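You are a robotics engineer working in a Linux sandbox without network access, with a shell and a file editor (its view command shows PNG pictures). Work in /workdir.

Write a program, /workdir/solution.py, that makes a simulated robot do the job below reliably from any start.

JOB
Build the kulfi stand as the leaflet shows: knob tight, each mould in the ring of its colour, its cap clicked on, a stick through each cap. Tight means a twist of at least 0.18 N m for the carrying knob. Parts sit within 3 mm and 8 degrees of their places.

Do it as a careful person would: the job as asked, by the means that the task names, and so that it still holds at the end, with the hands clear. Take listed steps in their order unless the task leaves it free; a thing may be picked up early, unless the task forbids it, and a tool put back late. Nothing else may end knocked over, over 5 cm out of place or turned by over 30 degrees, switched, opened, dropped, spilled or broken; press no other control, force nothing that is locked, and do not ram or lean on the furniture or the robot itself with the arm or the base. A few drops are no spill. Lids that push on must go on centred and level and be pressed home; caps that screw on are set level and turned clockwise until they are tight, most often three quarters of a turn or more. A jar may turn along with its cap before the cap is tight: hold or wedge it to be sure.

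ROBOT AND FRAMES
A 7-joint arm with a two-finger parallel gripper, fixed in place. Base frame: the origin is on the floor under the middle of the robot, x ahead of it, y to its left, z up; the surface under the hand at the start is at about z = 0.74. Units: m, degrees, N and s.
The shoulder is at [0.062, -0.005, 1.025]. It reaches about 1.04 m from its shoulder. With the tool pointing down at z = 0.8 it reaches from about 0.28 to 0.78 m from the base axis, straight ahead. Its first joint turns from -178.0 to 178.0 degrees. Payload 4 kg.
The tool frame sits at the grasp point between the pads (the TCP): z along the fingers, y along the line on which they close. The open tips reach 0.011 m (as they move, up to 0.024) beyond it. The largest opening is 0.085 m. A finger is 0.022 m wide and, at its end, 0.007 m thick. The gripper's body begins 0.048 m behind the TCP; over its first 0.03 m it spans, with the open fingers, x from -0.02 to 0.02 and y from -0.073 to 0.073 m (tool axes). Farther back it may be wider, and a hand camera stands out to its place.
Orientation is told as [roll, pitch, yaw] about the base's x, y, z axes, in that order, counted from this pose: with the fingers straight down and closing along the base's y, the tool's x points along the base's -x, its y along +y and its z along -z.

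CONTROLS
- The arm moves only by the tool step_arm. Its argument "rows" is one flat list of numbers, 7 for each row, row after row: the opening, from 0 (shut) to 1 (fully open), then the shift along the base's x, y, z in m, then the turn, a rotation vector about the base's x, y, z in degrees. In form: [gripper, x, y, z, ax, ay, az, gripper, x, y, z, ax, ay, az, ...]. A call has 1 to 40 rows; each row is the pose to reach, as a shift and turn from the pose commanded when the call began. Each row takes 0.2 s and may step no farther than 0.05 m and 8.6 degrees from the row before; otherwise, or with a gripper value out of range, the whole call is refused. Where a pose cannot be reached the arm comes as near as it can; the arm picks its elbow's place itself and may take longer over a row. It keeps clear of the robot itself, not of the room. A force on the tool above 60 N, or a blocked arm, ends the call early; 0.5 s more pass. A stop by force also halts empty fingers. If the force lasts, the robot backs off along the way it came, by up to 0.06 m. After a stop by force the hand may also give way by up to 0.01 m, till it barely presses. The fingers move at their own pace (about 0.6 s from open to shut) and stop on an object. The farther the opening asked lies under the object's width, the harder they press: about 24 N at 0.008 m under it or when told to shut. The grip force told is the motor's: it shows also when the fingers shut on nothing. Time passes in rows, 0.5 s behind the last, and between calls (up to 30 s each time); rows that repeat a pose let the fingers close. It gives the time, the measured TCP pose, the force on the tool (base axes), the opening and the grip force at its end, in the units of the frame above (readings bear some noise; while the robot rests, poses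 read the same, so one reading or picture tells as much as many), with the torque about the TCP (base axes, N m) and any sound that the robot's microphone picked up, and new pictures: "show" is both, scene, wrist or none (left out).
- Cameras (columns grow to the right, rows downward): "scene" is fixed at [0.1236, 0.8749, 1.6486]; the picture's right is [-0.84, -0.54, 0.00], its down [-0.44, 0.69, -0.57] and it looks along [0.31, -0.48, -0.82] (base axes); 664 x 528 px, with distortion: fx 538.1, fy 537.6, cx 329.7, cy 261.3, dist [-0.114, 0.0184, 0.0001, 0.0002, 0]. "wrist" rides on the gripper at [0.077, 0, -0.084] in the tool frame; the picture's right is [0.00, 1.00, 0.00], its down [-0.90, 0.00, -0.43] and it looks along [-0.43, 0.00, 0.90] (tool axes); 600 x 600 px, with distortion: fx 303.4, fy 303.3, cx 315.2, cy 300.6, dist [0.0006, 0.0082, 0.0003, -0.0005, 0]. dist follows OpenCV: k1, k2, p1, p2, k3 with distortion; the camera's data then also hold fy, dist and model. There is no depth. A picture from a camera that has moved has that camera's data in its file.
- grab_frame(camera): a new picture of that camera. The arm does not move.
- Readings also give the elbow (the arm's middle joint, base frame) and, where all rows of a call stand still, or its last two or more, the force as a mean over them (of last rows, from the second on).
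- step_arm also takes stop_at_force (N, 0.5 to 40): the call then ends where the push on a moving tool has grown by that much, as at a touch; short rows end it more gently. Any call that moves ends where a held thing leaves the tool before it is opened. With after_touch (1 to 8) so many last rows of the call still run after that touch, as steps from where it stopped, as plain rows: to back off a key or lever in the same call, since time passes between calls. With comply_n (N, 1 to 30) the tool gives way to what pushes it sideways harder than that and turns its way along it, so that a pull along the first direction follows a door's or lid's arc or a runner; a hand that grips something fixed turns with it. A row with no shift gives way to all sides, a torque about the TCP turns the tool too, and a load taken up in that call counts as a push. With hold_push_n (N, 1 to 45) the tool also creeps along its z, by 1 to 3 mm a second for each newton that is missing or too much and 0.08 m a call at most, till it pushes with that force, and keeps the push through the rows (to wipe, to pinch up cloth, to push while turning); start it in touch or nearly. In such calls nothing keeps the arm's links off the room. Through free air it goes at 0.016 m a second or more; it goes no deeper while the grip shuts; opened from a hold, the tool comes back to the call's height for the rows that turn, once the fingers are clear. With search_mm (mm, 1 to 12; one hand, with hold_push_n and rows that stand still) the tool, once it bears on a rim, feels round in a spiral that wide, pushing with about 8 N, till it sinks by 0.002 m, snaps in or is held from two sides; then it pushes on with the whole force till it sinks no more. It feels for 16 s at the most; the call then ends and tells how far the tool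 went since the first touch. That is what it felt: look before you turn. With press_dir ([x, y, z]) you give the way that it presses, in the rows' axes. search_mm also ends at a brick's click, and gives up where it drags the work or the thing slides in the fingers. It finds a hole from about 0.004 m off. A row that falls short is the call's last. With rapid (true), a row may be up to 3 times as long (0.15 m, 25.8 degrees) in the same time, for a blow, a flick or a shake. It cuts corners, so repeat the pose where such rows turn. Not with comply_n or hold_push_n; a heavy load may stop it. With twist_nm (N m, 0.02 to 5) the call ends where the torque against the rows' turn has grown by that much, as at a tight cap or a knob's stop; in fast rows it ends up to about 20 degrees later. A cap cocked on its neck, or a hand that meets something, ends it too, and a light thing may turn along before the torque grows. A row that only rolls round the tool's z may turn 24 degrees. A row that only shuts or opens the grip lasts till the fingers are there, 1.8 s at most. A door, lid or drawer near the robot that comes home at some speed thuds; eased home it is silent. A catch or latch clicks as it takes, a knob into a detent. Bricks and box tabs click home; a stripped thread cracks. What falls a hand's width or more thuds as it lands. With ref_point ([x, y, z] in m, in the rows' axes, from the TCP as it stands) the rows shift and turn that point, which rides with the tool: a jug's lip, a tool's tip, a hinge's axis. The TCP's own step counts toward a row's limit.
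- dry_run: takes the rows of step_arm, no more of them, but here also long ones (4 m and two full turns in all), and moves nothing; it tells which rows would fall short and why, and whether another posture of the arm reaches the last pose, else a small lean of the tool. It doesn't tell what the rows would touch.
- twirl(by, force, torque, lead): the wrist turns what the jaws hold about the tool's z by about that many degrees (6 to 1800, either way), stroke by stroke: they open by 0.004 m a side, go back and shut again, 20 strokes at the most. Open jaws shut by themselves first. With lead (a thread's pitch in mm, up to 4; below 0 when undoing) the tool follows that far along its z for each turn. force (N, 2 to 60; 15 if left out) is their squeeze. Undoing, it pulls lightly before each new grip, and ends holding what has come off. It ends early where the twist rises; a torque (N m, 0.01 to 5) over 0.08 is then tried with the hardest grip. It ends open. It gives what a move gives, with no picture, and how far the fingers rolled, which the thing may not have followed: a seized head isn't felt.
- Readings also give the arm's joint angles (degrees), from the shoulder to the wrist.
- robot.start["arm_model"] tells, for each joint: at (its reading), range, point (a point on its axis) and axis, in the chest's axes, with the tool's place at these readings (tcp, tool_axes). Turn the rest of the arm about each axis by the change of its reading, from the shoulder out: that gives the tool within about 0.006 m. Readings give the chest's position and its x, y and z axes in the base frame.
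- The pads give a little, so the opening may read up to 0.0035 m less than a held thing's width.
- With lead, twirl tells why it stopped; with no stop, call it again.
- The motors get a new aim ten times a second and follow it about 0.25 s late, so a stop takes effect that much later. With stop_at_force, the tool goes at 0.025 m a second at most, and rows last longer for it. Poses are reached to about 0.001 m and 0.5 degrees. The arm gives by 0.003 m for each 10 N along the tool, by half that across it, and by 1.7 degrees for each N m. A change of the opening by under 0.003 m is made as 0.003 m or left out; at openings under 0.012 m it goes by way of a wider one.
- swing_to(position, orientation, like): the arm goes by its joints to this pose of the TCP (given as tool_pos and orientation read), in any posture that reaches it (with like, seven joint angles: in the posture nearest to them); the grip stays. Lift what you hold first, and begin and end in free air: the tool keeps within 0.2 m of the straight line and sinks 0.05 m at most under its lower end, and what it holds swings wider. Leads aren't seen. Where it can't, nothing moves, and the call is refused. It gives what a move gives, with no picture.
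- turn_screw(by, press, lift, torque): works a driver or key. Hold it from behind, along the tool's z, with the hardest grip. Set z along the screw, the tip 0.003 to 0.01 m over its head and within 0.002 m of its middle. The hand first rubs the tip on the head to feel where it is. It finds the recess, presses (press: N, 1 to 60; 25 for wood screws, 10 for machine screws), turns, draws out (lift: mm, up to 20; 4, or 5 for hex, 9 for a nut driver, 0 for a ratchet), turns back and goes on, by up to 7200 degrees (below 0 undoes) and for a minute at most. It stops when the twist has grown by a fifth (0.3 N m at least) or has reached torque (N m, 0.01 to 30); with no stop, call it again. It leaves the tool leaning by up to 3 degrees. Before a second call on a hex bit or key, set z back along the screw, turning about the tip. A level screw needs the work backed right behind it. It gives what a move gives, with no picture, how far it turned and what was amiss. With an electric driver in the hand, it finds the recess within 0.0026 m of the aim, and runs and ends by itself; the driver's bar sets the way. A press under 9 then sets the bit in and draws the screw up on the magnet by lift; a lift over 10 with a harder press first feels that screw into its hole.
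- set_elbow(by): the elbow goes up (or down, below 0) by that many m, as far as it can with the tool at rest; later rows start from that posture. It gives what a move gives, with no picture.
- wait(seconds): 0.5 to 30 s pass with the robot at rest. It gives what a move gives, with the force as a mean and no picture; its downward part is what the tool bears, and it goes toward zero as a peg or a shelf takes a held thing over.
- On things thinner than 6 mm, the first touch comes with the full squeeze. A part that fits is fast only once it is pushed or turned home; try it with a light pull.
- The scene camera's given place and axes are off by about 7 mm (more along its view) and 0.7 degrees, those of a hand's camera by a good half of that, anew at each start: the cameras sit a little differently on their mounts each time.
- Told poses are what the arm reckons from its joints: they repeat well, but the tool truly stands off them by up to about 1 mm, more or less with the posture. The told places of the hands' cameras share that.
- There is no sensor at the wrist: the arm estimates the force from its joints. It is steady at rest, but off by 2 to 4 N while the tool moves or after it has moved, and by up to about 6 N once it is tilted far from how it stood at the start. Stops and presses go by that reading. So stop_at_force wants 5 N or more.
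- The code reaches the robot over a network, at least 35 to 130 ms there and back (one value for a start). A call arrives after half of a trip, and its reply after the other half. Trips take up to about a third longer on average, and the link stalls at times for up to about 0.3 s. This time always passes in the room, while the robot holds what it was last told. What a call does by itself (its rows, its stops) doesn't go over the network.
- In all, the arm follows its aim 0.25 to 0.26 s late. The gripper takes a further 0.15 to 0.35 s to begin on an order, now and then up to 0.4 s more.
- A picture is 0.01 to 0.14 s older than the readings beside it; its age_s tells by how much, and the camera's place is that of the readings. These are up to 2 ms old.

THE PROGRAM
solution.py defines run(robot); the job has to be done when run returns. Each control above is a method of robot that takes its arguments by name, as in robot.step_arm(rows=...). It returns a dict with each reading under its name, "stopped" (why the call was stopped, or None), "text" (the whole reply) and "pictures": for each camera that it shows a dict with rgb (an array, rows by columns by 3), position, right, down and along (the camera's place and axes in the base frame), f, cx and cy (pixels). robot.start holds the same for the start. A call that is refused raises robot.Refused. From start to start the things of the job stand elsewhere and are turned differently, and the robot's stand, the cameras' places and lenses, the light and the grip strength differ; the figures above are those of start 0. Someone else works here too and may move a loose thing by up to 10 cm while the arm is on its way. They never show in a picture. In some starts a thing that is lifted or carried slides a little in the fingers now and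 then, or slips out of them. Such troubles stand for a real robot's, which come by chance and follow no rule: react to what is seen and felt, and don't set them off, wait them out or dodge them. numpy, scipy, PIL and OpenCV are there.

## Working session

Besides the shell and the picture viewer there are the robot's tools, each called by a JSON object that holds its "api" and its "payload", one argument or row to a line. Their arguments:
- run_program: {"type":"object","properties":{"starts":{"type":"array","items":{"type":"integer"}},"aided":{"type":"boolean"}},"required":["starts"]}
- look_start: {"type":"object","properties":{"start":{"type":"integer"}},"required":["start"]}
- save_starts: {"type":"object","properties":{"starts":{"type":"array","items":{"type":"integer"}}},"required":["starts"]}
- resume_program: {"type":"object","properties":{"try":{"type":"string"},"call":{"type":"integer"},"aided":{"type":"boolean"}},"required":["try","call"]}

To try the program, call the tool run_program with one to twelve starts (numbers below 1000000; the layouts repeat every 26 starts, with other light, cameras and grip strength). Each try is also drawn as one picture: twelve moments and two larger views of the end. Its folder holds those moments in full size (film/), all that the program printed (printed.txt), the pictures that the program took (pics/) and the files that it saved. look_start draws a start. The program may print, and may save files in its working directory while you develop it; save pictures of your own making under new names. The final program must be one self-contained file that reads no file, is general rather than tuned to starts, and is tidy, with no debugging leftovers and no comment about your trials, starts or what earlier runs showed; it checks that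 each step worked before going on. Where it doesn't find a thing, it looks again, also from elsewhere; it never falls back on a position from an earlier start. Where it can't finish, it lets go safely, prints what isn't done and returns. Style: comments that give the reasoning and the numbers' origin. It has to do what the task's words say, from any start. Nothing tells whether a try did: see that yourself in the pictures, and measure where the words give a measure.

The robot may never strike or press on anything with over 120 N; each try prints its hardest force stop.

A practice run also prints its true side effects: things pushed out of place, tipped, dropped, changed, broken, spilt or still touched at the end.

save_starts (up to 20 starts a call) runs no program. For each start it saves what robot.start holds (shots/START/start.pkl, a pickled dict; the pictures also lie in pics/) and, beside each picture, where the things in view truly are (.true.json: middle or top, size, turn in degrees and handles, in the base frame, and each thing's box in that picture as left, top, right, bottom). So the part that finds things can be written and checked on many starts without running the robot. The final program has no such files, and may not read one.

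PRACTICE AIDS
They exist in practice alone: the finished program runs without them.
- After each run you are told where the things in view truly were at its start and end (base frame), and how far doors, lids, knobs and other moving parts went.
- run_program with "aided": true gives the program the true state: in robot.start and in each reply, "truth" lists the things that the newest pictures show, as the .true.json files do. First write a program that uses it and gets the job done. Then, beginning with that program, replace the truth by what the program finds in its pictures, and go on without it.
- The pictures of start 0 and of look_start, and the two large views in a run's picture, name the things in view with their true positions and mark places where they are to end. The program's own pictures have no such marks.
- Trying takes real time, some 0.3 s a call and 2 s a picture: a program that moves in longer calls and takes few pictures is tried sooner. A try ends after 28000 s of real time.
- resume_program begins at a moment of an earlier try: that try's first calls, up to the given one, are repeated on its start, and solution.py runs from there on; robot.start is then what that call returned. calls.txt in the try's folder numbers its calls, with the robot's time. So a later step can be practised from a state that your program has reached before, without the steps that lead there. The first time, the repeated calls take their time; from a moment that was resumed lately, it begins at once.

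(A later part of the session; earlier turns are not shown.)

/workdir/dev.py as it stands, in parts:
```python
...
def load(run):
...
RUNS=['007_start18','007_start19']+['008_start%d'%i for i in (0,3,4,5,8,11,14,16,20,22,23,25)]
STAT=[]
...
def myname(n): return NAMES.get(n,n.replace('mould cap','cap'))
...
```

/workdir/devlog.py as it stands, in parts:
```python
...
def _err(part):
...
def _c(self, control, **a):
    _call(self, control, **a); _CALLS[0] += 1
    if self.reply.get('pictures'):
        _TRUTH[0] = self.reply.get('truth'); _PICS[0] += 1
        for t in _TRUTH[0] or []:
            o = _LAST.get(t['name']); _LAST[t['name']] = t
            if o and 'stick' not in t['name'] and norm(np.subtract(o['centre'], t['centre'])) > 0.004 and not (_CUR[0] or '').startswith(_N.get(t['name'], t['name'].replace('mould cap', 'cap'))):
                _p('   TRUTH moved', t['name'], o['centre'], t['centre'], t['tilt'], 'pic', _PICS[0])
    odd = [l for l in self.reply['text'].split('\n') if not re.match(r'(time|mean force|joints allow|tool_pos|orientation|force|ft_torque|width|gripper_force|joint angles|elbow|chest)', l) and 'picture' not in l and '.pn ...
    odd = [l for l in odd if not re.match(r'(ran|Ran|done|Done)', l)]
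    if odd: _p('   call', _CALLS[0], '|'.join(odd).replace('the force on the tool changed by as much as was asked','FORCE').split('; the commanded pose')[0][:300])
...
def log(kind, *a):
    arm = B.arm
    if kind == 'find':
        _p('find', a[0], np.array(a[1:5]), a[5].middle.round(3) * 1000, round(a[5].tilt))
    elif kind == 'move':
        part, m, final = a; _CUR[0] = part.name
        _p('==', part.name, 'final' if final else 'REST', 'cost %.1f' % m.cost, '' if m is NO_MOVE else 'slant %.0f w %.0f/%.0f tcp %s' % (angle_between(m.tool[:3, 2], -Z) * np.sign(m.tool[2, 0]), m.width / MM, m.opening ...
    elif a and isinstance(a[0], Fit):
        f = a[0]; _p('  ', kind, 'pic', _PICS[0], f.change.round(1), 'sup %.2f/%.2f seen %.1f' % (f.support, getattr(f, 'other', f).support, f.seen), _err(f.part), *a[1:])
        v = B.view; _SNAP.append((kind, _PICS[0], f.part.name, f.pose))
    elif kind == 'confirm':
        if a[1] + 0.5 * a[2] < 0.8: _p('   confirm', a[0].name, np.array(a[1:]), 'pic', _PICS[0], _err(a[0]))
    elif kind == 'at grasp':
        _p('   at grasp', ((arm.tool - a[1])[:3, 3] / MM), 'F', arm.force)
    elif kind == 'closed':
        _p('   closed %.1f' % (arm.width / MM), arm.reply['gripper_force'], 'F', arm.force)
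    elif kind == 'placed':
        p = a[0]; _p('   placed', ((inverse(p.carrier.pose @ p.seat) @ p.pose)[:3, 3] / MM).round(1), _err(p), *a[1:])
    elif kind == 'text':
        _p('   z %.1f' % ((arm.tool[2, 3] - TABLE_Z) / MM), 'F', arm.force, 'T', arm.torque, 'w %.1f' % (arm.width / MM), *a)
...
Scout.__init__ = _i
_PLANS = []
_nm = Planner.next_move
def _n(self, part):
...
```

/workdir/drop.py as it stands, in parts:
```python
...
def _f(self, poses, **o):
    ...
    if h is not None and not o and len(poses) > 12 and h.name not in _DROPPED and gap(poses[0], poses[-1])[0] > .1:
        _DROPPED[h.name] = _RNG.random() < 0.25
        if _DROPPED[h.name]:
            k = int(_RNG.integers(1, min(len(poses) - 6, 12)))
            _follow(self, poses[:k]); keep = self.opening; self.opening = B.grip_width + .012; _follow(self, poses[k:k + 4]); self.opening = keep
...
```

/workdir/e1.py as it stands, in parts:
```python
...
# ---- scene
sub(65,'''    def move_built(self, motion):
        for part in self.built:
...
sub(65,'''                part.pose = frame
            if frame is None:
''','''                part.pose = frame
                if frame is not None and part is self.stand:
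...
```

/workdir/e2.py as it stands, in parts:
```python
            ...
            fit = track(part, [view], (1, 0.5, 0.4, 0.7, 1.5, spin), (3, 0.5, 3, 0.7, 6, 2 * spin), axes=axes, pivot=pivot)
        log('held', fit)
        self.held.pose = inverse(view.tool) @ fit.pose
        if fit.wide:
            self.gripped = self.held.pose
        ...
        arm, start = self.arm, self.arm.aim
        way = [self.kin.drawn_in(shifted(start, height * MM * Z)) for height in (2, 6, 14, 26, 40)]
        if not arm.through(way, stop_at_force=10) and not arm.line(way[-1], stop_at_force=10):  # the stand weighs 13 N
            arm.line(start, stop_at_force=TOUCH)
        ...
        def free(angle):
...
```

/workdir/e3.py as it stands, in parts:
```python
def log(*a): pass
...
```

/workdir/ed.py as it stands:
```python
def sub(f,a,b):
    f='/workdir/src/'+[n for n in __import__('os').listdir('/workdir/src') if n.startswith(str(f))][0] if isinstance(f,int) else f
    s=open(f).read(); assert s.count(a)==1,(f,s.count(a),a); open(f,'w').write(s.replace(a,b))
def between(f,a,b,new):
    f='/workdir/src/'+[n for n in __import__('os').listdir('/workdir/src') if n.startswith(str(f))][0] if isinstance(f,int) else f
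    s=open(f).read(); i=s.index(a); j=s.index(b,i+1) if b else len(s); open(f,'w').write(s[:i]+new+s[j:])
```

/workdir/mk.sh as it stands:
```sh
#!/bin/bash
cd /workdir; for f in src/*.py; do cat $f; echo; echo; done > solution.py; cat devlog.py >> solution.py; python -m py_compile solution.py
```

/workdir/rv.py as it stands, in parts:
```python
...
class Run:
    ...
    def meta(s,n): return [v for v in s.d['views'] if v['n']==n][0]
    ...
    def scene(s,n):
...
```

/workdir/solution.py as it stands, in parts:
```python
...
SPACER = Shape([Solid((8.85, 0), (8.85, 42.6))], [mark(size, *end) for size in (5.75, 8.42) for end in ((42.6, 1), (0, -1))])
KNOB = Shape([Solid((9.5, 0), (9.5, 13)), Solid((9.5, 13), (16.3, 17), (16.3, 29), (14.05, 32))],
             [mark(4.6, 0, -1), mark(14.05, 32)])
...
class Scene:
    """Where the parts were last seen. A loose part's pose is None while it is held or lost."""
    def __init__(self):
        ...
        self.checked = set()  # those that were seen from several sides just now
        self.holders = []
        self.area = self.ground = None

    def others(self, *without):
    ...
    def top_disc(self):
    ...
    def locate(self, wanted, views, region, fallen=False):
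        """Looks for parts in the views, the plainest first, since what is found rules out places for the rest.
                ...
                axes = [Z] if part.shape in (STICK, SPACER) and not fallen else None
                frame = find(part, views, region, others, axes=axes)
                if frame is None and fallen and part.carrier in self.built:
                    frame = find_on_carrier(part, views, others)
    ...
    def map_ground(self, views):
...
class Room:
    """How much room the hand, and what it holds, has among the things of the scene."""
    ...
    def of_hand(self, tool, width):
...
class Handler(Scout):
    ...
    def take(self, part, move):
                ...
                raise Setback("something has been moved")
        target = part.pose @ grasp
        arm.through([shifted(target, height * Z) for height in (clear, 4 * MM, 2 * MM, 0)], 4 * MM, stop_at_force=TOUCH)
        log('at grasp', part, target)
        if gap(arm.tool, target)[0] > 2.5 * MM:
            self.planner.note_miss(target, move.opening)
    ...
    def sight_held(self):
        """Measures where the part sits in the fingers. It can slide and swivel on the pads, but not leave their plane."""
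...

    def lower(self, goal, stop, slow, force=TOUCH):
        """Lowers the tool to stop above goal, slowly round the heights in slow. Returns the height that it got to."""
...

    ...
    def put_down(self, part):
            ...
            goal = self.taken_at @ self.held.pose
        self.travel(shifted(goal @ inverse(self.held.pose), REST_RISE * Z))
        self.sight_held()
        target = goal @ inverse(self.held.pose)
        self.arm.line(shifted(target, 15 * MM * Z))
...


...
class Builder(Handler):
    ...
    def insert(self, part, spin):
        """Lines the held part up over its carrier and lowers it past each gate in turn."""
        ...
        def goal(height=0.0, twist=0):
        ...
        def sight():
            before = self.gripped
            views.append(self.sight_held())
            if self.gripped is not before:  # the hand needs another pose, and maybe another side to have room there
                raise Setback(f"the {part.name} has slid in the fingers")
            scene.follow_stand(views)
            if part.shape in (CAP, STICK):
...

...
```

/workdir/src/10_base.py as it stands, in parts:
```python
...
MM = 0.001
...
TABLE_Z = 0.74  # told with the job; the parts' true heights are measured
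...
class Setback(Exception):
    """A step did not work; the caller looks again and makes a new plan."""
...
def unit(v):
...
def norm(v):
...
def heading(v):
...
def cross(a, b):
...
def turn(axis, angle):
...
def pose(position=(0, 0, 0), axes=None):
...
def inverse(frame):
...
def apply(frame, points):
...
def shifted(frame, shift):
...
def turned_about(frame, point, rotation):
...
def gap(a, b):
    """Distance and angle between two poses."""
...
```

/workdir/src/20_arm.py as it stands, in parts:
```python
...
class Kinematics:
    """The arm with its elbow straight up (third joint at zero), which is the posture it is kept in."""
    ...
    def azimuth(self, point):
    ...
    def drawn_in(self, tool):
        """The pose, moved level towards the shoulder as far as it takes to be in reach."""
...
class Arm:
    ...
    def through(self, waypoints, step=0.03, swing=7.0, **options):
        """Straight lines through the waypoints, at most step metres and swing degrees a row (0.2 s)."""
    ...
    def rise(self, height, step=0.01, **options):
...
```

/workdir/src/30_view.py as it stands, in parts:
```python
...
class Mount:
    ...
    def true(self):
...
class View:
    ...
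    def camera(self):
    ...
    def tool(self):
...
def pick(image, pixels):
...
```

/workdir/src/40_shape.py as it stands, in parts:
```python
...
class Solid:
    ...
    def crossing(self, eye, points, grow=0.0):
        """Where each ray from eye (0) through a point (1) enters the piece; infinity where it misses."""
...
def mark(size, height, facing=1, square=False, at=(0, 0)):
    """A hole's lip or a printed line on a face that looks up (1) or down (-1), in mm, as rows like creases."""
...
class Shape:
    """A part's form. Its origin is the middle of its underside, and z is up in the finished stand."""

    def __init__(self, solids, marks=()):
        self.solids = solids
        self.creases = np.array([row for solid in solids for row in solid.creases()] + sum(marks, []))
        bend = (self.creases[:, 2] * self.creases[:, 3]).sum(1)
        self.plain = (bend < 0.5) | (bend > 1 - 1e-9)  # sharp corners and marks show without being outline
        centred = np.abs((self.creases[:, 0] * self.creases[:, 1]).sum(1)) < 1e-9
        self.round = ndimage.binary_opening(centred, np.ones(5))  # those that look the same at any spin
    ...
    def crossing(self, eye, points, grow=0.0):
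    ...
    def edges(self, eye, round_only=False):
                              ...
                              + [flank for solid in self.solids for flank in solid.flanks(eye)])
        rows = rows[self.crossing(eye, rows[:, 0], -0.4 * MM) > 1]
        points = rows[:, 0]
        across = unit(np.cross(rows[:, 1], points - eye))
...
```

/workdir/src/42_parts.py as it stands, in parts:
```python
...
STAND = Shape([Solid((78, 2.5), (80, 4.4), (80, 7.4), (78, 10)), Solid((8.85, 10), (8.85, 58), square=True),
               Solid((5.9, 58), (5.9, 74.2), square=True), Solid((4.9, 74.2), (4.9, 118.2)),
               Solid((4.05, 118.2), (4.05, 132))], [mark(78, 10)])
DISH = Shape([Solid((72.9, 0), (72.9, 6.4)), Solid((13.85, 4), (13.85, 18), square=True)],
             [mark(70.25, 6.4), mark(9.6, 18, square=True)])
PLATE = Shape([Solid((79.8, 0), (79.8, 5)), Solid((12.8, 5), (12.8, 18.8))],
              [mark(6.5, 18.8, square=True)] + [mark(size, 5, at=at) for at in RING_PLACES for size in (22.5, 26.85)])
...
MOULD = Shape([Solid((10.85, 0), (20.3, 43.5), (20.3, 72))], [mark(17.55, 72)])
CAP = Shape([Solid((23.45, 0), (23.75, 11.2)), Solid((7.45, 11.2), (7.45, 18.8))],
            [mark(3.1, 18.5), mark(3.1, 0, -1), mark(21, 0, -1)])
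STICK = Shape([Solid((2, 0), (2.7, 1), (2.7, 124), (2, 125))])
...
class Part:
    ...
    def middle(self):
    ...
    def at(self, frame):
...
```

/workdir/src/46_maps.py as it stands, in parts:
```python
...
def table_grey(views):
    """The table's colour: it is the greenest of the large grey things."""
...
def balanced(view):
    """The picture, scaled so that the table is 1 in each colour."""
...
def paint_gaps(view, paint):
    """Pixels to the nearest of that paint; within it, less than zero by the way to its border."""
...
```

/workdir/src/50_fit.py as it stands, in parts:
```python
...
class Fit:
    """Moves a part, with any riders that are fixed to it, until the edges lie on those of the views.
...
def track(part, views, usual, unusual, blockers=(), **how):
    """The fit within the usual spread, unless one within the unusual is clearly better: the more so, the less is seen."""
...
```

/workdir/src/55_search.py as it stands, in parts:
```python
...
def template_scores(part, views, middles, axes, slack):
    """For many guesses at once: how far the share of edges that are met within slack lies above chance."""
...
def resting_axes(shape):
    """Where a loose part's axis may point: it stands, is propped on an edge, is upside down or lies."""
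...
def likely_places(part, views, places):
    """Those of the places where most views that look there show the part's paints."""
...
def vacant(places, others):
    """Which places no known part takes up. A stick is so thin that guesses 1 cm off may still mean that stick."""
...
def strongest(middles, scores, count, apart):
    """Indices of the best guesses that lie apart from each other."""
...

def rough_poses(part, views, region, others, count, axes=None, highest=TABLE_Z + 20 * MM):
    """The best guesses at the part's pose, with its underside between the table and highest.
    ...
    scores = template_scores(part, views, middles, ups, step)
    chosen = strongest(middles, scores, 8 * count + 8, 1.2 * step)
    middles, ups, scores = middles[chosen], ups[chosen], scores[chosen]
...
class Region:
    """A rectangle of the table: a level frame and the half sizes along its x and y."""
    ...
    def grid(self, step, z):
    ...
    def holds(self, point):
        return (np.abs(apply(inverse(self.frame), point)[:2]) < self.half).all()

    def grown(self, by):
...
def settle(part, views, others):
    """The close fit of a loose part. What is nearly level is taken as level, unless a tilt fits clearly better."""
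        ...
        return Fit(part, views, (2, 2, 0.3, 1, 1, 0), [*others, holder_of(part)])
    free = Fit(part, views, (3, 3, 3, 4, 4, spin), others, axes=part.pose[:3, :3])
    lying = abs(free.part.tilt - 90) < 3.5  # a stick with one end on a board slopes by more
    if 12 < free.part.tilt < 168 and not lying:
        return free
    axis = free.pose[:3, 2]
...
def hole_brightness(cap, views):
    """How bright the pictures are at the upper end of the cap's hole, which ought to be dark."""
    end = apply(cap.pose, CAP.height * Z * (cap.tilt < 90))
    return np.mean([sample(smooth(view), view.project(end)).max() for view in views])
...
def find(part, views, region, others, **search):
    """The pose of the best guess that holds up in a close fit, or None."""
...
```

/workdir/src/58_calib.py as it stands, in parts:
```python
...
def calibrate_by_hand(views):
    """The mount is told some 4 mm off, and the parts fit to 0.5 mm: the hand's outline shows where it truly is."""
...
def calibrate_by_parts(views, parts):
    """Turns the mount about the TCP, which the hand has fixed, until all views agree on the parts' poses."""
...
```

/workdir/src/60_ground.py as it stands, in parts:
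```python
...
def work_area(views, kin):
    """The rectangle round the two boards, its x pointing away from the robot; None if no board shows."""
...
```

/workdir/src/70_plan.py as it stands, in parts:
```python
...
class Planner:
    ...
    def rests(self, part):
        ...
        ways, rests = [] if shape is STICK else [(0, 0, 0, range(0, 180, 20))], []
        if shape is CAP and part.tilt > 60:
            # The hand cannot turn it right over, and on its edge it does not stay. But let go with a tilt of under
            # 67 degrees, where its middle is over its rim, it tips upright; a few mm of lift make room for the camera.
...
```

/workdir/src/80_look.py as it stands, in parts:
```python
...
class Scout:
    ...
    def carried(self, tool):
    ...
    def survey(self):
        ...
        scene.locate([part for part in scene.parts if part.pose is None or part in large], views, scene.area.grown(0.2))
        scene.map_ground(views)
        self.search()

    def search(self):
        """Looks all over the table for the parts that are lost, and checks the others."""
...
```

View /workdir/v/a.png

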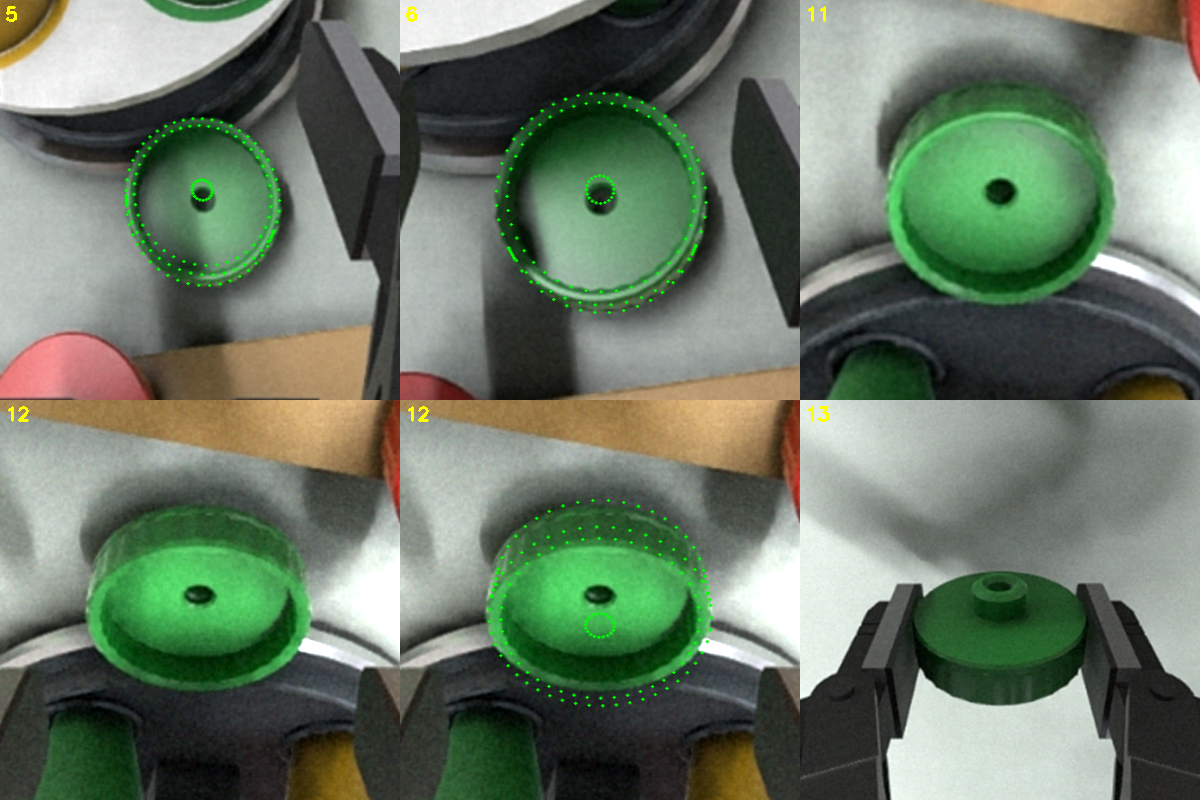

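```bash
cd /workdir && export OMP_NUM_THREADS=1 OPENBLAS_NUM_THREADS=1 && cat > e.py <<'EOF'
from ed import *
sub(40,'''    """A part's form. Its origin is the middle of its underside, and z is up in the finished stand."""

    def __init__(self, solids, marks=()):
        self.solids = solids
''','''    """A part's form. Its origin is the middle of its underside, and z is up in the finished stand.

    hollow: radius and depth, in mm, of a recess in the underside.
    """

    def __init__(self, solids, marks=(), hollow=(0, 0)):
        self.solids, self.hollow = solids, np.array(hollow) * MM
''')
sub(40,"""        rows = rows[self.crossing(eye, rows[:, 0], -0.4 * MM) > 1]
""","""        met = self.crossing(eye, rows[:, 0], -0.4 * MM)
        entry = eye + np.minimum(met, 1)[:, None] * (rows[:, 0] - eye)
        in_hollow = (norm(entry[:, :2]) < self.hollow[0]) & (entry[:, 2] < 0.5 * MM) & (rows[:, 0, 2] <= self.hollow[1])
        rows = rows[(met > 1) | in_hollow]
""")
sub(42,"[mark(3.1, 18.5), mark(3.1, 0, -1), mark(21, 0, -1)])","[mark(3.1, 18.5), mark(21, 0, -1), mark(21, 8, -1), mark(3.1, 8, -1)], hollow=(21, 8))")
sub(55,"end = apply(cap.pose, CAP.height * Z * (cap.tilt < 90))","end = apply(cap.pose, (CAP.height if cap.tilt < 90 else CAP.hollow[1]) * Z)")
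sub(70,"        if shape is CAP and part.tilt > 60:\n","        if shape is CAP:\n")
sub(90,"""        target = part.pose @ grasp
        arm.through(""","""        target = part.pose @ grasp
        if gap(target, move.start @ move.tool)[1] > 2 and Room(scene, [part]).of_hand(shifted(target, 2 * MM * Z), move.opening) < 0:
            raise Setback(f"the {part.name} lies otherwise than the grip was planned for")
        arm.through(""")
sub(90,"""        way = [self.kin.drawn_in(shifted(start, height * MM * Z)) for height in (2, 6, 14, 26, 40)]
""","""        most = self.scene.headroom(*self.carried(start)) / 2
        way = [self.kin.drawn_in(shifted(start, min(height * MM, most) * Z)) for height in (2, 6, 14, 26, 40)]
""")
sub(65,"""    def move_built(self""","""    def headroom(self, part):
        \"\"\"How far a part that has got under the stand's plate can rise.\"\"\"
        disc = self.top_disc()
        points = apply(inverse(disc.pose) @ part.pose, part.shape.surface)
        top = points[norm(points[:, :2]) < disc.shape.radius + 3 * MM, 2].max(initial=-np.inf)
        return -top if top < 0 else np.inf

    def move_built(self""")
sub(90,"""            log('held', fit)
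            part = fit.part
""","""            if fit.support < 0.4 and not part.shape.keyed:  # a touch can swivel a round part far
                swung = max((Fit(part.at(turned_about(part.pose, pivot, turn(view.tool[:3, 1], angle))), [view],
                                 (3, 0.5, 3, 0.7, 7, 0), wide=True, **how) for angle in range(-100, 101, 20)),
                            key=lambda other: other.support * (other.seen > 0.3))
                fit = swung if swung.support > max(fit.support + 0.2, 0.5) else fit
            log('held', fit)
            part = fit.part
""")
sub(90,"""    def lower(self, goal,""",'''    def recheck_held(self):
        """The same on the way to a goal. After a slide the hand needs another pose, and maybe another side, there."""
        before, view = self.gripped, self.sight_held()
        if self.gripped is not before:
            raise Setback(f"the {self.held.name} has slid in the fingers")
        return view

    def lower(self, goal,''')
sub(90,"""            before = self.gripped
            views.append(self.sight_held())
            if self.gripped is not before:  # the hand needs another pose, and maybe another side to have room there
                raise Setback(f"the {part.name} has slid in the fingers")
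""","""            views.append(self.recheck_held())
""")
sub(90,"""REST_RISE * Z))
        self.sight_held()
""","""REST_RISE * Z))
        self.recheck_held()
""")
EOF
python e.py; cat > t49.py <<'EOF'
from rv import *
R=Run('022_start63'); S=R.scene(5); p=S.by['green cap']
for ns in ((1,2,3,4),(7,8,9,10)):
    V=[R.view(n) for n in ns]; f=find(p,V,Region(pose([*p.middle[:2],TABLE_Z]),(.16,.16)),S.others(p)); q=p.at(f); print(q.middle,q.tilt,STAT[-1][1:5],[(t['centre'],t['tilt']) for t in R.meta(ns[0])['truth'] if t['name']=='green mould cap'])
V=[R.view(n) for n in (7,8,9,10,11,12)]
for depth,r in ((7,21),(8,21),(8.6,21),(9.2,21),(8.6,20.5),(8.6,21.5)):
    q.shape=Shape(CAP.solids,[mark(3.1,18.5),mark(r,0,-1),mark(r,depth,-1),mark(3.1,depth,-1)],hollow=(r,depth)); f=Fit(q,V,(2,2,2,3,3,0),S.others(p)); print(depth,r,round(f.support,3),f.part.middle,round(f.part.tilt,1))
v=R.view(13); sn=[x for x in R.d['snaps'] if x[1]==13][0]; part=p.at(sn[3]); pivot=apply(v.tool,15*MM*Z); axes=part.pose[:3,:3]@turn(Z,heading(part.pose[:3,:3].T@v.tool[:3,1])-90)
print([(a,round(f.support,2),round(f.part.tilt)) for a in range(-100,101,20) for f in [Fit(part.at(turned_about(part.pose,pivot,turn(v.tool[:3,1],a))),[v],(3,.5,3,.7,7,0),wide=True,axes=axes,pivot=pivot)]])
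EOF
python t49.py | sed 's/np.float64//g'; cat runs/01[89]_start*/log.txt | awk '/==/{n=$3$4; sub(/^(blue|green|red|yellow)/,"",n)} / held pic/{for(i=1;i<=NF;i++) if($i=="sup"){split($(i+1),a,"/"); c[n]++; if(a[1]<0.4) l[n]++}} END{for(k in c) print k,c[k],l[k]+0}'
```

```text
[0.68  0.273 0.75 ] 180.0 ((0.38448441991432003), (0.7652161284452723), (0.9397590361445783), (3.353896841626903)) [([0.681, 0.273, 0.75], 175)]
[0.68  0.273 0.75 ] 174.9993603968017 ((0.3956327984161042), (0.800384840987811), (0.9373134328358209), (3.4030144664091493)) [([0.681, 0.273, 0.75], 175)]
7 21 0.716 [0.681 0.273 0.75 ] 174.7
8 21 0.754 [0.681 0.273 0.75 ] 174.3
8.6 21 0.761 [0.681 0.273 0.75 ] 174.3
9.2 21 0.754 [0.681 0.273 0.75 ] 174.2
8.6 20.5 0.726 [0.681 0.273 0.75 ] 173.9
8.6 21.5 0.734 [0.681 0.273 0.75 ] 174.6
[(-100, (0.34), 83), (-80, (0.24), 87), (-60, (0.16), 137), (-40, (0.29), 177), (-20, (0.27), 169), (0, (0.35), 154), (20, (0.33), 151), (40, (0.37), 114), (60, (0.72), 99), (80, (0.71), 99), (100, (0.7), 99)]
cap 185 4
knobfinal 48 0
dripdish 49 0
mould 197 1
stickfor 122 7
spacertube 48 0
knobREST 8 0
holderplate 49 0
```

```bash
cd /workdir && sed -i 's/mark(21, 8, -1), mark(3.1, 8, -1)\], hollow=(21, 8))/mark(21, 8.5, -1), mark(3.1, 8.5, -1)], hollow=(21, 8.5))/' src/42_parts.py && python res.py 020_start63 372 "green cap" 6 && python chk.py | grep -v " B \|other"
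```

```text
resume at call 370
unused global _PLANS
unused local v in log 2395
```

{"api": "resume_program", "payload": {
  "try": "020_start63",
  "call": 370,
  "aided": true
}}

```text
start 63: the program ran to its end; ended at 1033 s after 95 calls; force stops 0; side effects: none; picture: runs/023_start63/film.png
truly, at the start (base frame, m): kulfi stand middle [0.668, 0.367, 0.806], turned -90.0 degrees; drip dish middle [0.757, 0.557, 0.759], turned -90.0 degrees; holder plate middle [0.55, 0.682, 0.767], turned -69.0 degrees; spacer tube middle [0.547, 0.042, 0.771], turned 121.0 degrees; red mould middle [0.762, 0.05, 0.786], turned -93.0 degrees; bamboo stick middle [0.584, 0.2, 0.812], turned -93.0 degrees; yellow mould middle [0.739, 0.197, 0.786], turned 109.0 degrees; bamboo stick middle [0.583, 0.165, 0.812], turned -93.0 degrees; green mould middle [0.793, -0.026, 0.786], turned 177.0 degrees; bamboo stick middle [0.581, 0.13, 0.812], turned -93.0 degrees; blue mould middle [0.765, 0.12, 0.786], turned -93.0 degrees; bamboo stick middle [0.579, 0.095, 0.812], turned -93.0 degrees; carrying knob middle [0.581, -0.032, 0.766], turned -136.0 degrees; red mould cap middle [0.635, 0.22, 0.76], turned 47.0 degrees; yellow mould cap middle [0.688, -0.045, 0.76], turned -100.0 degrees; green mould cap middle [0.681, 0.125, 0.76], turned -93.0 degrees
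truly, at the end (base frame, m): kulfi stand middle [0.668, 0.368, 0.806], turned -91.0 degrees; drip dish middle [0.667, 0.368, 0.759], turned -91.0 degrees; holder plate middle [0.667, 0.368, 0.807], turned -91.0 degrees; spacer tube middle [0.668, 0.367, 0.838], turned 131.0 degrees; red mould middle [0.632, 0.404, 0.79], turned -114.0 degrees; bamboo stick middle [0.584, 0.2, 0.812], turned -93.0 degrees; yellow mould middle [0.631, 0.333, 0.79], turned 123.0 degrees; bamboo stick middle [0.583, 0.165, 0.812], turned -93.0 degrees; bamboo stick middle [0.581, 0.13, 0.812], turned -93.0 degrees; blue mould middle [0.704, 0.403, 0.79], turned -95.0 degrees; bamboo stick middle [0.579, 0.095, 0.812], turned -93.0 degrees; carrying knob middle [0.668, 0.368, 0.876], turned -121.0 degrees; red mould cap middle [0.634, 0.22, 0.76], turned 47.0 degrees; yellow mould cap middle [0.688, -0.045, 0.76], turned -100.0 degrees; green mould cap middle [0.702, 0.331, 0.827], turned -14.0 degrees; blue mould cap middle [0.704, 0.403, 0.827], turned -55.0 degrees
Not done: yellow cap, red cap, stick for the blue cap, stick for the green cap, stick for the yellow cap, stick for the red cap.
```

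```bash
cd /workdir && cat > tl.sh <<'EOF'
#!/bin/bash
d=$(ls -d /workdir/runs/* | tail -1); sed 's/  */ /g; s/ F \[.*//' $d/log.txt | grep -v "TRUTH\|FORCE$\| stand pic\| carrier pic\| around " | head -${1:-30} | cut -c1-${2:-135}
EOF
chmod +x tl.sh; ./tl.sh
```

```text
 825.1 find green cap [0.4 0.78 0.93 3.39] [680. 273. 750.] 175
 825.1 == green cap REST cost 20.3 slant 158 w 48/62 tcp [-5. 0. -8.] call 9
 865.8 close pic 5 [-0.1 -0.1 0.1 -0.1 0.3 0. ] sup 0.76/0.76 seen 1.0 err [-0.7 0.2 0.2] tilt 175.2/175 0.99
 868.0 close pic 6 [ 0.1 -0.1 0.1 0.9 -0.1 0. ] sup 0.72/0.73 seen 2.0 err [-0.6 0.1 0.3] tilt 174.3/175 0.99
 870.2 at grasp [-0.46 0.08 -0.89]
 871.6 closed 47.6 27.6
 881.7 held pic 7 [ 0. 0.3 0.4 -0.1 1.1 0. ] sup 0.63/0.64 seen 0.8 err [-0. 0.3 0.8] tilt 179.0/179
 885.3 lowered -4.0 [-0.32 0.02 1.28]
 887.9 == green cap REST cost 11.0 slant -112 w 48/62 tcp [12. 0. -3.] call 24
 902.9 close pic 8 [ 0.2 -0. -0.1 0. 0. 0. ] sup 0.77/0.76 seen 1.0 err [ 0.3 -0. -0.7] tilt 180.0/180 0.97
 905.1 close pic 9 [-0. -0. -0.4 0. 0. 0. ] sup 0.74/0.75 seen 2.0 err [ 0.2 -0.1 -1.1] tilt 180.0/180 0.98
 907.3 at grasp [-0.16 -0.24 -0.17]
 908.7 closed 47.6 27.0
 922.8 held pic 10 [-0.3 0.2 -0.5 0.3 -0.5 0. ] sup 0.63/0.61 seen 0.8 err [ 0.5 -0.1 0.8] tilt 56.5/57
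 925.7 lowered 0.0 [ 0.16 -0.04 -0.05]
 952.0 find green cap [0.24 0.5 1. 4. ] [413. 347. 753.] 13
 952.0 grounded green cap 1.53
 952.0 == green cap final cost 3.0 slant 8 w 15/29 tcp [ 1. 0. 38.] call 51
 961.7 close pic 15 [ 0.5 0.3 -0.2 -0.8 0.2 0. ] sup 0.53/0.57 seen 1.0 err [-0.1 -0.5 4.1] tilt 12.1/0 0.99
 963.8 close pic 16 [ 0.4 0.3 -0.6 0.4 -0.9 0. ] sup 0.48/0.49 seen 1.9 err [ 0.3 -0.2 3.5] tilt 11.8/0 0.99
 965.6 at grasp [0.02 0.45 0. ]
 967.0 SETBACK the green cap is not in the fingers
 969.0 call 59 stopped in row 1: the held thing left the tool
 987.9 find green cap [0.38 0.78 0.97 4. ] [412. 348. 749.] 0
 987.9 == green cap final cost 2.9 slant 8 w 15/29 tcp [ 1. 0. 38.] call 71
 994.1 close pic 21 [ 0.2 -0.5 0. 0. 0. 0. ] sup 0.73/0.73 seen 1.0 err [ 0.1 -0.6 -0.5] tilt 0.0/0 0.99
 996.2 close pic 22 [-0. -0. 0. 0. 0. 0.] sup 0.65/0.65 seen 1.8 err [ 0. -0.6 -0.5] tilt 0.0/0 0.99
 998.0 at grasp [0.25 0.19 0.06]
 999.3 closed 14.8 24.6
1008.9 held pic 23 [-0.3 0. 0.3 -0.2 -0.4 0. ] sup 0.67/0.67 seen 0.7 err [-0.6 0.2 -0.3] tilt 0.3/0
```

```bash
cd /workdir && export OMP_NUM_THREADS=1 OPENBLAS_NUM_THREADS=1 && cat > t49.py <<'EOF'
from rv import *
R=Run('023_start63'); S=R.scene(15); p=S.by['green cap']; V=[R.view(n) for n in (11,12,13,14)]; O=S.others(p)
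for f,s in rough_poses(p,V,Region(pose([*p.middle[:2],TABLE_Z],turn(Z,R.K.azimuth(p.middle))),(.16,.16)),O,4):
    print(p.at(f).middle,round(p.at(f).tilt),round(s,2),[(x.part.middle,round(x.part.tilt),round(x.support,2),round(hole_brightness(x.part,V))) for g in (f,f@pose(11*MM*Z,turn(X,180))) for x in [settle(p.at(g),V,O)]])
for w in (False,True):
    x=Fit(p,V,(3,3,3,4,4,0),O,axes=p.pose[:3,:3],wide=w); print(x.part.middle,x.part.tilt,x.support)
    x=Fit(p.at(pose(p.middle-CAP.middle)),V,(3,3,3,0,0,0),O,wide=w); print(x.part.middle,x.part.tilt,x.support)
EOF
python t49.py | sed 's/np.float64//g'; head -30 t18.py; head -20 t17.py
```

```text
[0.413 0.348 0.754] 8 0.31 [(array([0.413, 0.348, 0.75 ]), 0, (0.79), 24), (array([0.413, 0.349, 0.742]), 180, (0.46), 95)]
[0.412 0.348 0.752] 5.238291644892073 0.7058800447502268
[0.413 0.348 0.75 ] 0.0 0.7873628028960923
[0.413 0.348 0.75 ] 1.155571060258284 0.7985564717061957
[0.413 0.348 0.75 ] 0.0 0.7949528479965473
from dev import *
import json,os
for i in sorted(map(int,os.listdir('shots'))):
    d=pickle.load(open(f'shots/{i}/start.pkl','rb')); K=Kinematics(d); A=work_area([View(d['pictures']['scene'])],K)
    T=json.load(open(f'shots/{i}/pics/000_scene.true.json'))['things']; st=[t for t in T if 'stand' in t['name']]; sk=[t for t in T if 'stick' in t['name']]
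    print(i,None if A is None else (A.half.round(2).tolist(),round(heading(A.frame[:3,0])-90)),st and st[0]['yaw'],sk and sk[0]['yaw'],end=' ; ')
from dev import *
ims=[]
for r in ['008_start'+a for a in sys.argv[1:]]:
    d,m,V=load(r); _,x,PP=pickle.load(open(f'v/det_{r}.pkl','rb')); m.correction=small_pose(x); m.grey=table_grey(V)
    R=Region(d['area']@pose([0,-.05,0]),(.45,.75)); G=R.grid(5*MM,TABLE_Z).reshape(301,181,3); A=[]
    S=View(d['start']['pictures']['scene'])
    for v in V+[S]:
        im=cv2.GaussianBlur(smooth(v),(0,0),2)/np.float32(m.grey if v is not S else table_grey([v])); px=v.project(G); a=sample(im,px); a[pick(open_sight(v),px)==0]=np.nan; A.append(a)
    A=np.array(A); g=(A[...,1]-(.7*A[...,0]+.3*A[...,2]))/A[...,1]
    def show(a): return np.clip(np.nan_to_num(a),0,255).astype(np.uint8).swapaxes(0,1)[::-1,::-1]
    ims+=[show(np.nanmedian(A[:-1],0)[...,::-1]*150),cv2.applyColorMap(show(128+1500*np.nanmax(g[:-1],0)),cv2.COLORMAP_JET),show(A[-1][...,::-1]*150),cv2.applyColorMap(show(128+1500*g[-1]),cv2.COLORMAP_JET)]
mont(ims,'v/a.png',4,1.45)
```

```bash
cd /workdir && export OMP_NUM_THREADS=1 OPENBLAS_NUM_THREADS=1 && cat > e.py <<'EOF'
from ed import *
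sub(55,"    free = Fit(part, views, (3, 3, 3, 4, 4, spin), others, axes=part.pose[:3, :3])\n","    free = track(part, views, (3, 3, 3, 4, 4, spin), (3, 3, 3, 6, 6, spin), others, axes=part.pose[:3, :3])\n")
sub(55,"    if 12 < free.part.tilt < 168 and not lying:\n","    if 30 < free.part.tilt < 150 and not lying:\n")
EOF
python e.py; cat > reg.py <<'EOF'
from dev import *
import json
def log(*a): pass
for r in RUNS[2:][int(sys.argv[1])::2]:
    d,m,V=load(r); V=V[:10]; K=Kinematics(d['start']); S=Scene(); t0=time.time()
    calibrate_by_hand(V); m.grey=table_grey(V); S.area=work_area(V,K)
    large=[p for p in S.parts if p.shape in (STAND,DISH,PLATE,MOULD)]
    S.locate(large,V,S.area.grown(.2)); calibrate_by_parts(V,S.others()); S.locate([p for p in S.parts if p.pose is None or p in large],V,S.area.grown(.2)); S.map_ground(V)
    T=[t for f in glob.glob(f"shots/{r.split('start')[1]}/**/*.true.json",recursive=True) for t in json.load(open(f))['things']]
    out=[];es=[]
    for p in S.parts:
        c=[t for t in T if p.name.startswith(myname(t['name']).replace(' 1',''))]
        if p.pose is None: out.append(p.name+' lost')
        elif c:
            t=min(c,key=lambda t:norm(p.middle-t['centre'])); e=(p.middle-t['centre'])/MM; es.append(norm(e))
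            if norm(e)>2.2 or abs(p.tilt-t['tilt'])>3: out.append(f"{p.name} {e.round(1)} {p.tilt:.0f}/{t['tilt']}")
    print(r,round(time.time()-t0),round(np.mean(es),2),len(S.holders),out,flush=True)
EOF
(python reg.py 0 > r0.txt 2>&1 & python reg.py 1 > r1.txt 2>&1; wait); cat r0.txt r1.txt; python res.py 019_start37 590 "stick for the blue cap" 4; grep -B12 "no way to grip the stick" runs/019_start37/log.txt | grep "DROP\|call\|find"|cut -c1-120;  grep -B12 "no way to grip the stick" runs/019_start45/log.txt | grep "DROP\|call\|find"|cut -c1-120
```

```text
008_start0 50 0.54 4 []
grounded green mould 1.0655947304749613
008_start4 54 0.58 4 []
008_start8 51 0.76 4 []
grounded green mould 4.011136502355739
grounded green mould 1.7703178172800982
008_start14 52 1.66 4 []
008_start20 52 1.9 4 ['drip dish [-2.  -1.1  1.6] 0/0', 'green mould [-2.3  0.5  1.2] 0/0', 'yellow cap [-2.4  0.4  0.6] 14/14']
grounded green mould 1.7639007481399238
008_start23 53 0.5 4 []
008_start3 52 1.01 4 ['holder plate lost']
008_start5 55 1.1 4 []
008_start11 53 0.68 4 []
grounded green mould 1.2045387619420422
008_start16 55 0.46 4 []
008_start22 53 0.76 4 []
008_start25 50 0.68 4 []
resume at call 590
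1249.2    call 585 heard: thud
1249.2    DROP stick for the blue cap [0.67 0.34 1.05]
1267.2 find stick for the blue cap [0.32 0.6  0.69 4.  ] [702. 237. 749.] 90
1267.2 == stick for the blue cap final cost inf  call 597
1407.3    call 607 heard: thud
1407.3    DROP stick for the blue cap [0.6  0.27 1.03]
1428.8 find stick for the blue cap [0.24 0.54 0.99 2.19] [688. 432. 741.] 90
1428.8 == stick for the blue cap final cost inf  call 621
```

```bash
cd /workdir && export OMP_NUM_THREADS=1 OPENBLAS_NUM_THREADS=1 && sed -n 1,75p src/46_maps.py; python -c "
import cv2; print(cv2.__version__, cv2.createLineSegmentDetector())"
```

```text
# ---------------------------------------------------------------- maps made from a picture

# Hue (degrees), saturation and value of each paint, once the table's grey has been scaled to 1.
PAINTS = {"red": ((-15, 18), (0.3, 2), (0.1, 9)), "green": ((95, 150), (0.24, 2), (0.08, 9)),
          "blue": ((205, 245), (0.3, 2), (0.1, 9)), "yellow": ((30, 62), (0.25, 2), (0.15, 9)),
          "wood": ((22, 50), (0.24, 0.72), (0.3, 9)), "slate": ((195, 232), (0.11, 0.3), (0.25, 1.1)),
          "black": ((-60, 300), (0, 0.4), (0, 0.5)), "grey": ((-60, 300), (0, 0.2), (0.5, 9))}
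EDGE_WAYS = 8  # directions that edges are sorted into


def cached(make):
    """Keeps a map that is made from a view with that view."""
    def lookup(view, *arguments):
        key = (make.__name__, *arguments)
        if key not in view.maps:
            view.maps[key] = make(view, *arguments)
        return view.maps[key]
    return lookup


@cached
def smooth(view):
    return cv2.GaussianBlur(view.rgb.astype(np.float32), (0, 0), 0.6)


@cached
def open_sight(view):
    """1 where the picture is not covered by the hand."""
    free = np.zeros(view.rgb.shape[:2], np.uint8)
    free[1:-1, 1:-1] = 1
    if view.mount is not None:
        free[500:] = 0  # the palm
        hand = hand_at(view.width)
        for corners in hand.corners[:hand.fingers]:
            local = apply(inverse(view.mount.true), corners)
            pixels = local[:, :2] / np.maximum(local[:, 2:], 5 * MM) * view.focal + view.centre
            cv2.fillConvexPoly(free, cv2.convexHull(pixels.astype(np.int32)), 0)
    return cv2.erode(blanked(free, view, view.masked), np.ones((11, 11), np.uint8))


def blanked(mask, view, parts):
    mask = mask.copy()
    for part, solid in ((part, solid) for part in parts for solid in part.shape.solids):
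        outline = view.project(apply(part.pose, solid.surface))
        outline = outline[np.isfinite(outline).all(1)]
        if len(outline):
            cv2.fillConvexPoly(mask, cv2.convexHull(outline.astype(np.int32)), 0)
    return mask


def in_sight(view, points, blockers=()):
    """Which points the view shows, past the hand and past the given parts."""
    seen = sample(open_sight(view), view.project(points)) > 0
    eye, middle = view.eye, points.mean(0)
    spread = norm(points - middle).max()
    for other in [*blockers, *view.hidden_by]:
        share = np.clip((other.middle - eye) @ (middle - eye) / norm(middle - eye) ** 2, 0, 1)
        if seen.any() and norm(eye + share * (middle - eye) - other.middle) < spread + other.shape.bound:
            back = inverse(other.pose)
            seen &= other.shape.crossing(apply(back, eye), apply(back, points), 0.5 * MM) > 0.985
    return seen


def table_grey(views):
    """The table's colour: it is the greenest of the large grey things."""
    pixels = np.vstack([cv2.blur(view.rgb.astype(float), (7, 7))[::4, ::4].reshape(-1, 3) for view in views])
    greys = pixels[(np.ptp(pixels, axis=1) < 0.22 * pixels.max(1)) & (pixels.max(1) > 70)]
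    tints = greys / greys[:, 1:2]
    table = np.argsort(tints @ [0.7, 0, 0.3])[:len(greys) * 3 // 10]
    return np.median(greys[table, 1]) * np.median(tints[table], axis=0)


def balanced(view):
    """The picture, scaled so that the table is 1 in each colour."""
    return smooth(view) / np.float32(table_grey([view]) if view.mount is None else view.mount.grey)
4.12.0 < cv2.LineSegmentDetector 0x7f1d82558c10>
```

```bash
cd /workdir && export OMP_NUM_THREADS=1 OPENBLAS_NUM_THREADS=1 && cat > e.py <<'EOF'
from ed import *
between(55,"def rough_poses(","    chosen = strongest(middles, scores, 8 * count",'''def resting_guesses(part, views, region, step, axes, highest):
    """Middles and axes for every likely place and way of resting, with the underside between the table and highest."""
    shape = part.shape
    axes = np.array(resting_axes(shape) if axes is None else axes)
    depths = -((shape.surface - shape.middle) @ np.c_[norm(axes[:, :2]), 0 * axes[:, 2], axes[:, 2]].T).min(0)
    levels = np.arange(TABLE_Z + depths.min(), highest + depths.max(), 5 * MM)
    resting = (levels[:, None] - depths > TABLE_Z - 3 * MM) & (levels[:, None] - depths < highest)
    for z, fitting in zip(levels[resting.any(1)], resting[resting.any(1)]):
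        places = likely_places(part, views, region.grid(step, z).reshape(-1, 3))
        yield np.repeat(places, fitting.sum(), axis=0), np.tile(axes[fitting], (len(places), 1))


@cached
def wood_lines(view):
    """Straight edges of something wooden, each as the rays to its two ends, in the camera's frame."""
    red = np.uint8(np.clip(150 * balanced(view)[..., 0], 0, 255))
    blue = np.uint8(np.clip(200 * balanced(view)[..., 2], 0, 255))
    found = [cv2.createLineSegmentDetector().detect(image)[0] for image in (red, blue)]
    ends = np.vstack([np.zeros((1, 2, 2))] + [lines.reshape(-1, 2, 2) for lines in found if lines is not None])
    lens = np.array([[view.focal[0], 0, view.centre[0]], [0, view.focal[1], view.centre[1]], [0, 0, 1]])
    rays = unit(np.insert(cv2.undistortPoints(ends.reshape(-1, 1, 2), lens, view.dist).reshape(-1, 2, 2), 2, 1, axis=2))
    return rays[(norm(ends[:, 0] - ends[:, 1]) > 20) & (pick(paint_gaps(view, "wood"), ends.mean(1)) < 3)]


def line_guesses(views, region):
    """Middles and axes for a stick at any slant and height: where a line of one view meets a line of another."""
    for first, second in itertools.permutations(views, 2):
        rays, others = (wood_lines(view) @ view.camera[:3, :3].T for view in (first, second))
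        normals = np.cross(others[:, 0], others[:, 1])
        depths = normals @ (second.eye - first.eye) / (rays @ normals.T + 1e-12)
        a, b = np.moveaxis(first.eye + depths[..., None] * rays[:, :, None], 1, 0)
        cosines = np.einsum("ijk,jek->ije", unit((a + b) / 2 - second.eye), others)
        meet = ((cosines.min(2) > (others[:, 0] * others[:, 1]).sum(1)) & (norm(a - b) < 1.1 * STICK.height)
                & (np.abs(a[..., 2] - TABLE_Z - 0.09) < 0.095) & region.holds(a))
        for end, way in ((a[meet], unit(b - a)[meet]), (b[meet], unit(a - b)[meet])):
            yield end + STICK.height / 2 * way, way * np.where(way[:, 2:] < 0, -1, 1)


def rough_poses(part, views, region, others, count, axes=None, highest=TABLE_Z + 20 * MM, before=()):
    """The best guesses at the part's pose: all are scored, then the best are jittered and scored ever more strictly.

    Edges of the boards look much like a fallen stick, so for that, what the views before its fall show does not count.
    """
    shape, rng = part.shape, np.random.default_rng(0)
    step = 6 * MM if shape.radius > 50 * MM else 4 * MM if part.plain else 3 * MM
    fallen_stick = shape is STICK and axes is None
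    guesses = [*resting_guesses(part, views, region, step, axes, highest), *line_guesses(views * fallen_stick, region)]
    middles, ups = map(np.vstack, zip(*guesses))
    scores = template_scores(part, views, middles, ups, step)
    kept = np.flatnonzero(scores > 0.03)
    kept = kept[vacant(middles[kept], others)]
    middles, ups, scores = middles[kept], ups[kept], scores[kept]
    if fallen_stick:
        scores -= np.maximum(template_scores(part, before, middles, ups, step), 0) * (ups[:, 2] < 0.97)
''')
sub(55,"        return (np.abs(apply(inverse(self.frame), point)[:2]) < self.half).all()","        return (np.abs(apply(inverse(self.frame), point)[..., :2]) < self.half).all(-1)")
sub(65,"""                frame = find(part, views, region, others, axes=axes)
""","""                frame = find(part, views, region, others, axes=axes, before=self.first_views)
""")
sub(65,"                    if frame is None:\n                        frame = find(part","                    if frame is None and part.shape is not STICK:\n                        frame = find(part")
sub(65,"        self.holders = []\n","        self.holders, self.first_views = [], []\n")
sub(80,"""        scene.map_ground(views)
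        self.search()
""","""        scene.map_ground(views)
        self.search()
        scene.first_views = views
""")
EOF
python e.py; cat > t50.py <<'EOF'
from dev import *
def log(*a): pass
d,m,V=load('008_start5'); V=V[:10]; K=Kinematics(d['start']); S=Scene()
calibrate_by_hand(V); m.grey=table_grey(V); S.area=work_area(V,K); t=time.time()
large=[p for p in S.parts if p.shape in (STAND,DISH,PLATE,MOULD)]
S.locate(large,V,S.area.grown(.2)); calibrate_by_parts(V,S.others()); S.locate([p for p in S.parts if p.pose is None or p in large],V,S.area.grown(.2)); S.map_ground(V); print(time.time()-t,S.lost)
t=time.time(); M,U=map(np.vstack,zip(*line_guesses(V,S.area.grown(.3)))); print(len(M),time.time()-t,[len(wood_lines(v)) for v in V])
for p in S.parts[-4:]: print(np.min(norm(M-p.middle)+.06*norm(U-Z))/MM)
p=S.parts[-1]; q=p.at(None); q.name='x'
for before in ((),V[::2]):
    t=time.time(); print([(q.at(f).middle,round(q.at(f).tilt),round(s,2)) for f,s in rough_poses(q,V[1::2],S.area.grown(.3),S.others(),4,before=before)],time.time()-t)
EOF
python t50.py | sed 's/np.float64//g'
```

```text
51.54450821876526 {}
29296 0.7394609451293945 [57, 81, 98, 96, 74, 107, 109, 101, 146, 67]
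3.0790391860277495
3.5233978463572915
2.9814162392392465
2.879528622262829
[(array([ 0.706, -0.466,  0.75 ]), 88, (0.37)), (array([ 0.724, -0.448,  0.749]), 93, (0.26)), (array([ 0.407, -0.55 ,  0.749]), 91, (0.24)), (array([ 0.542, -0.358,  0.751]), 90, (0.23))] 13.48271131515503
[(array([ 0.342, -0.597,  0.929]), 39, (0.25)), (array([ 0.674, -0.449,  0.785]), 50, (0.24)), (array([ 0.257, -0.481,  0.742]), 1, (0.23)), (array([ 0.269, -0.531,  0.802]), 5, (0.23))] 14.81964111328125
```

```bash
cd /workdir && python - <<'EOF'
from ed import *
sub('/workdir/drop.py',"_RNG.random() < 0.25","_RNG.random() < {STICK: .7, CAP: .35, MOULD: .25, KNOB: .3, SPACER: .4}.get(h.shape, 0)")
sub('/workdir/drop.py',"min(len(poses) - 6, 12)","min(len(poses) - 6, 16)")
sub('/workdir/devlog.py',"if o and 'stick' not in t['name'] and","if o and o['centre'][2] > .735 and 'stick' not in t['name'] and")
sub('/workdir/devlog.py',"a[5].middle.round(3) * 1000, round(a[5].tilt))","a[5].middle.round(3) * 1000, _err(a[5]), 'pic', _PICS[0])")
sub('/workdir/devlog.py',"_PLANS = []\n","")
EOF
./mk.sh; cat drop.py >> solution.py; python chk.py | grep -v " B \|other"
```

```text
unused local v in log 2431
```

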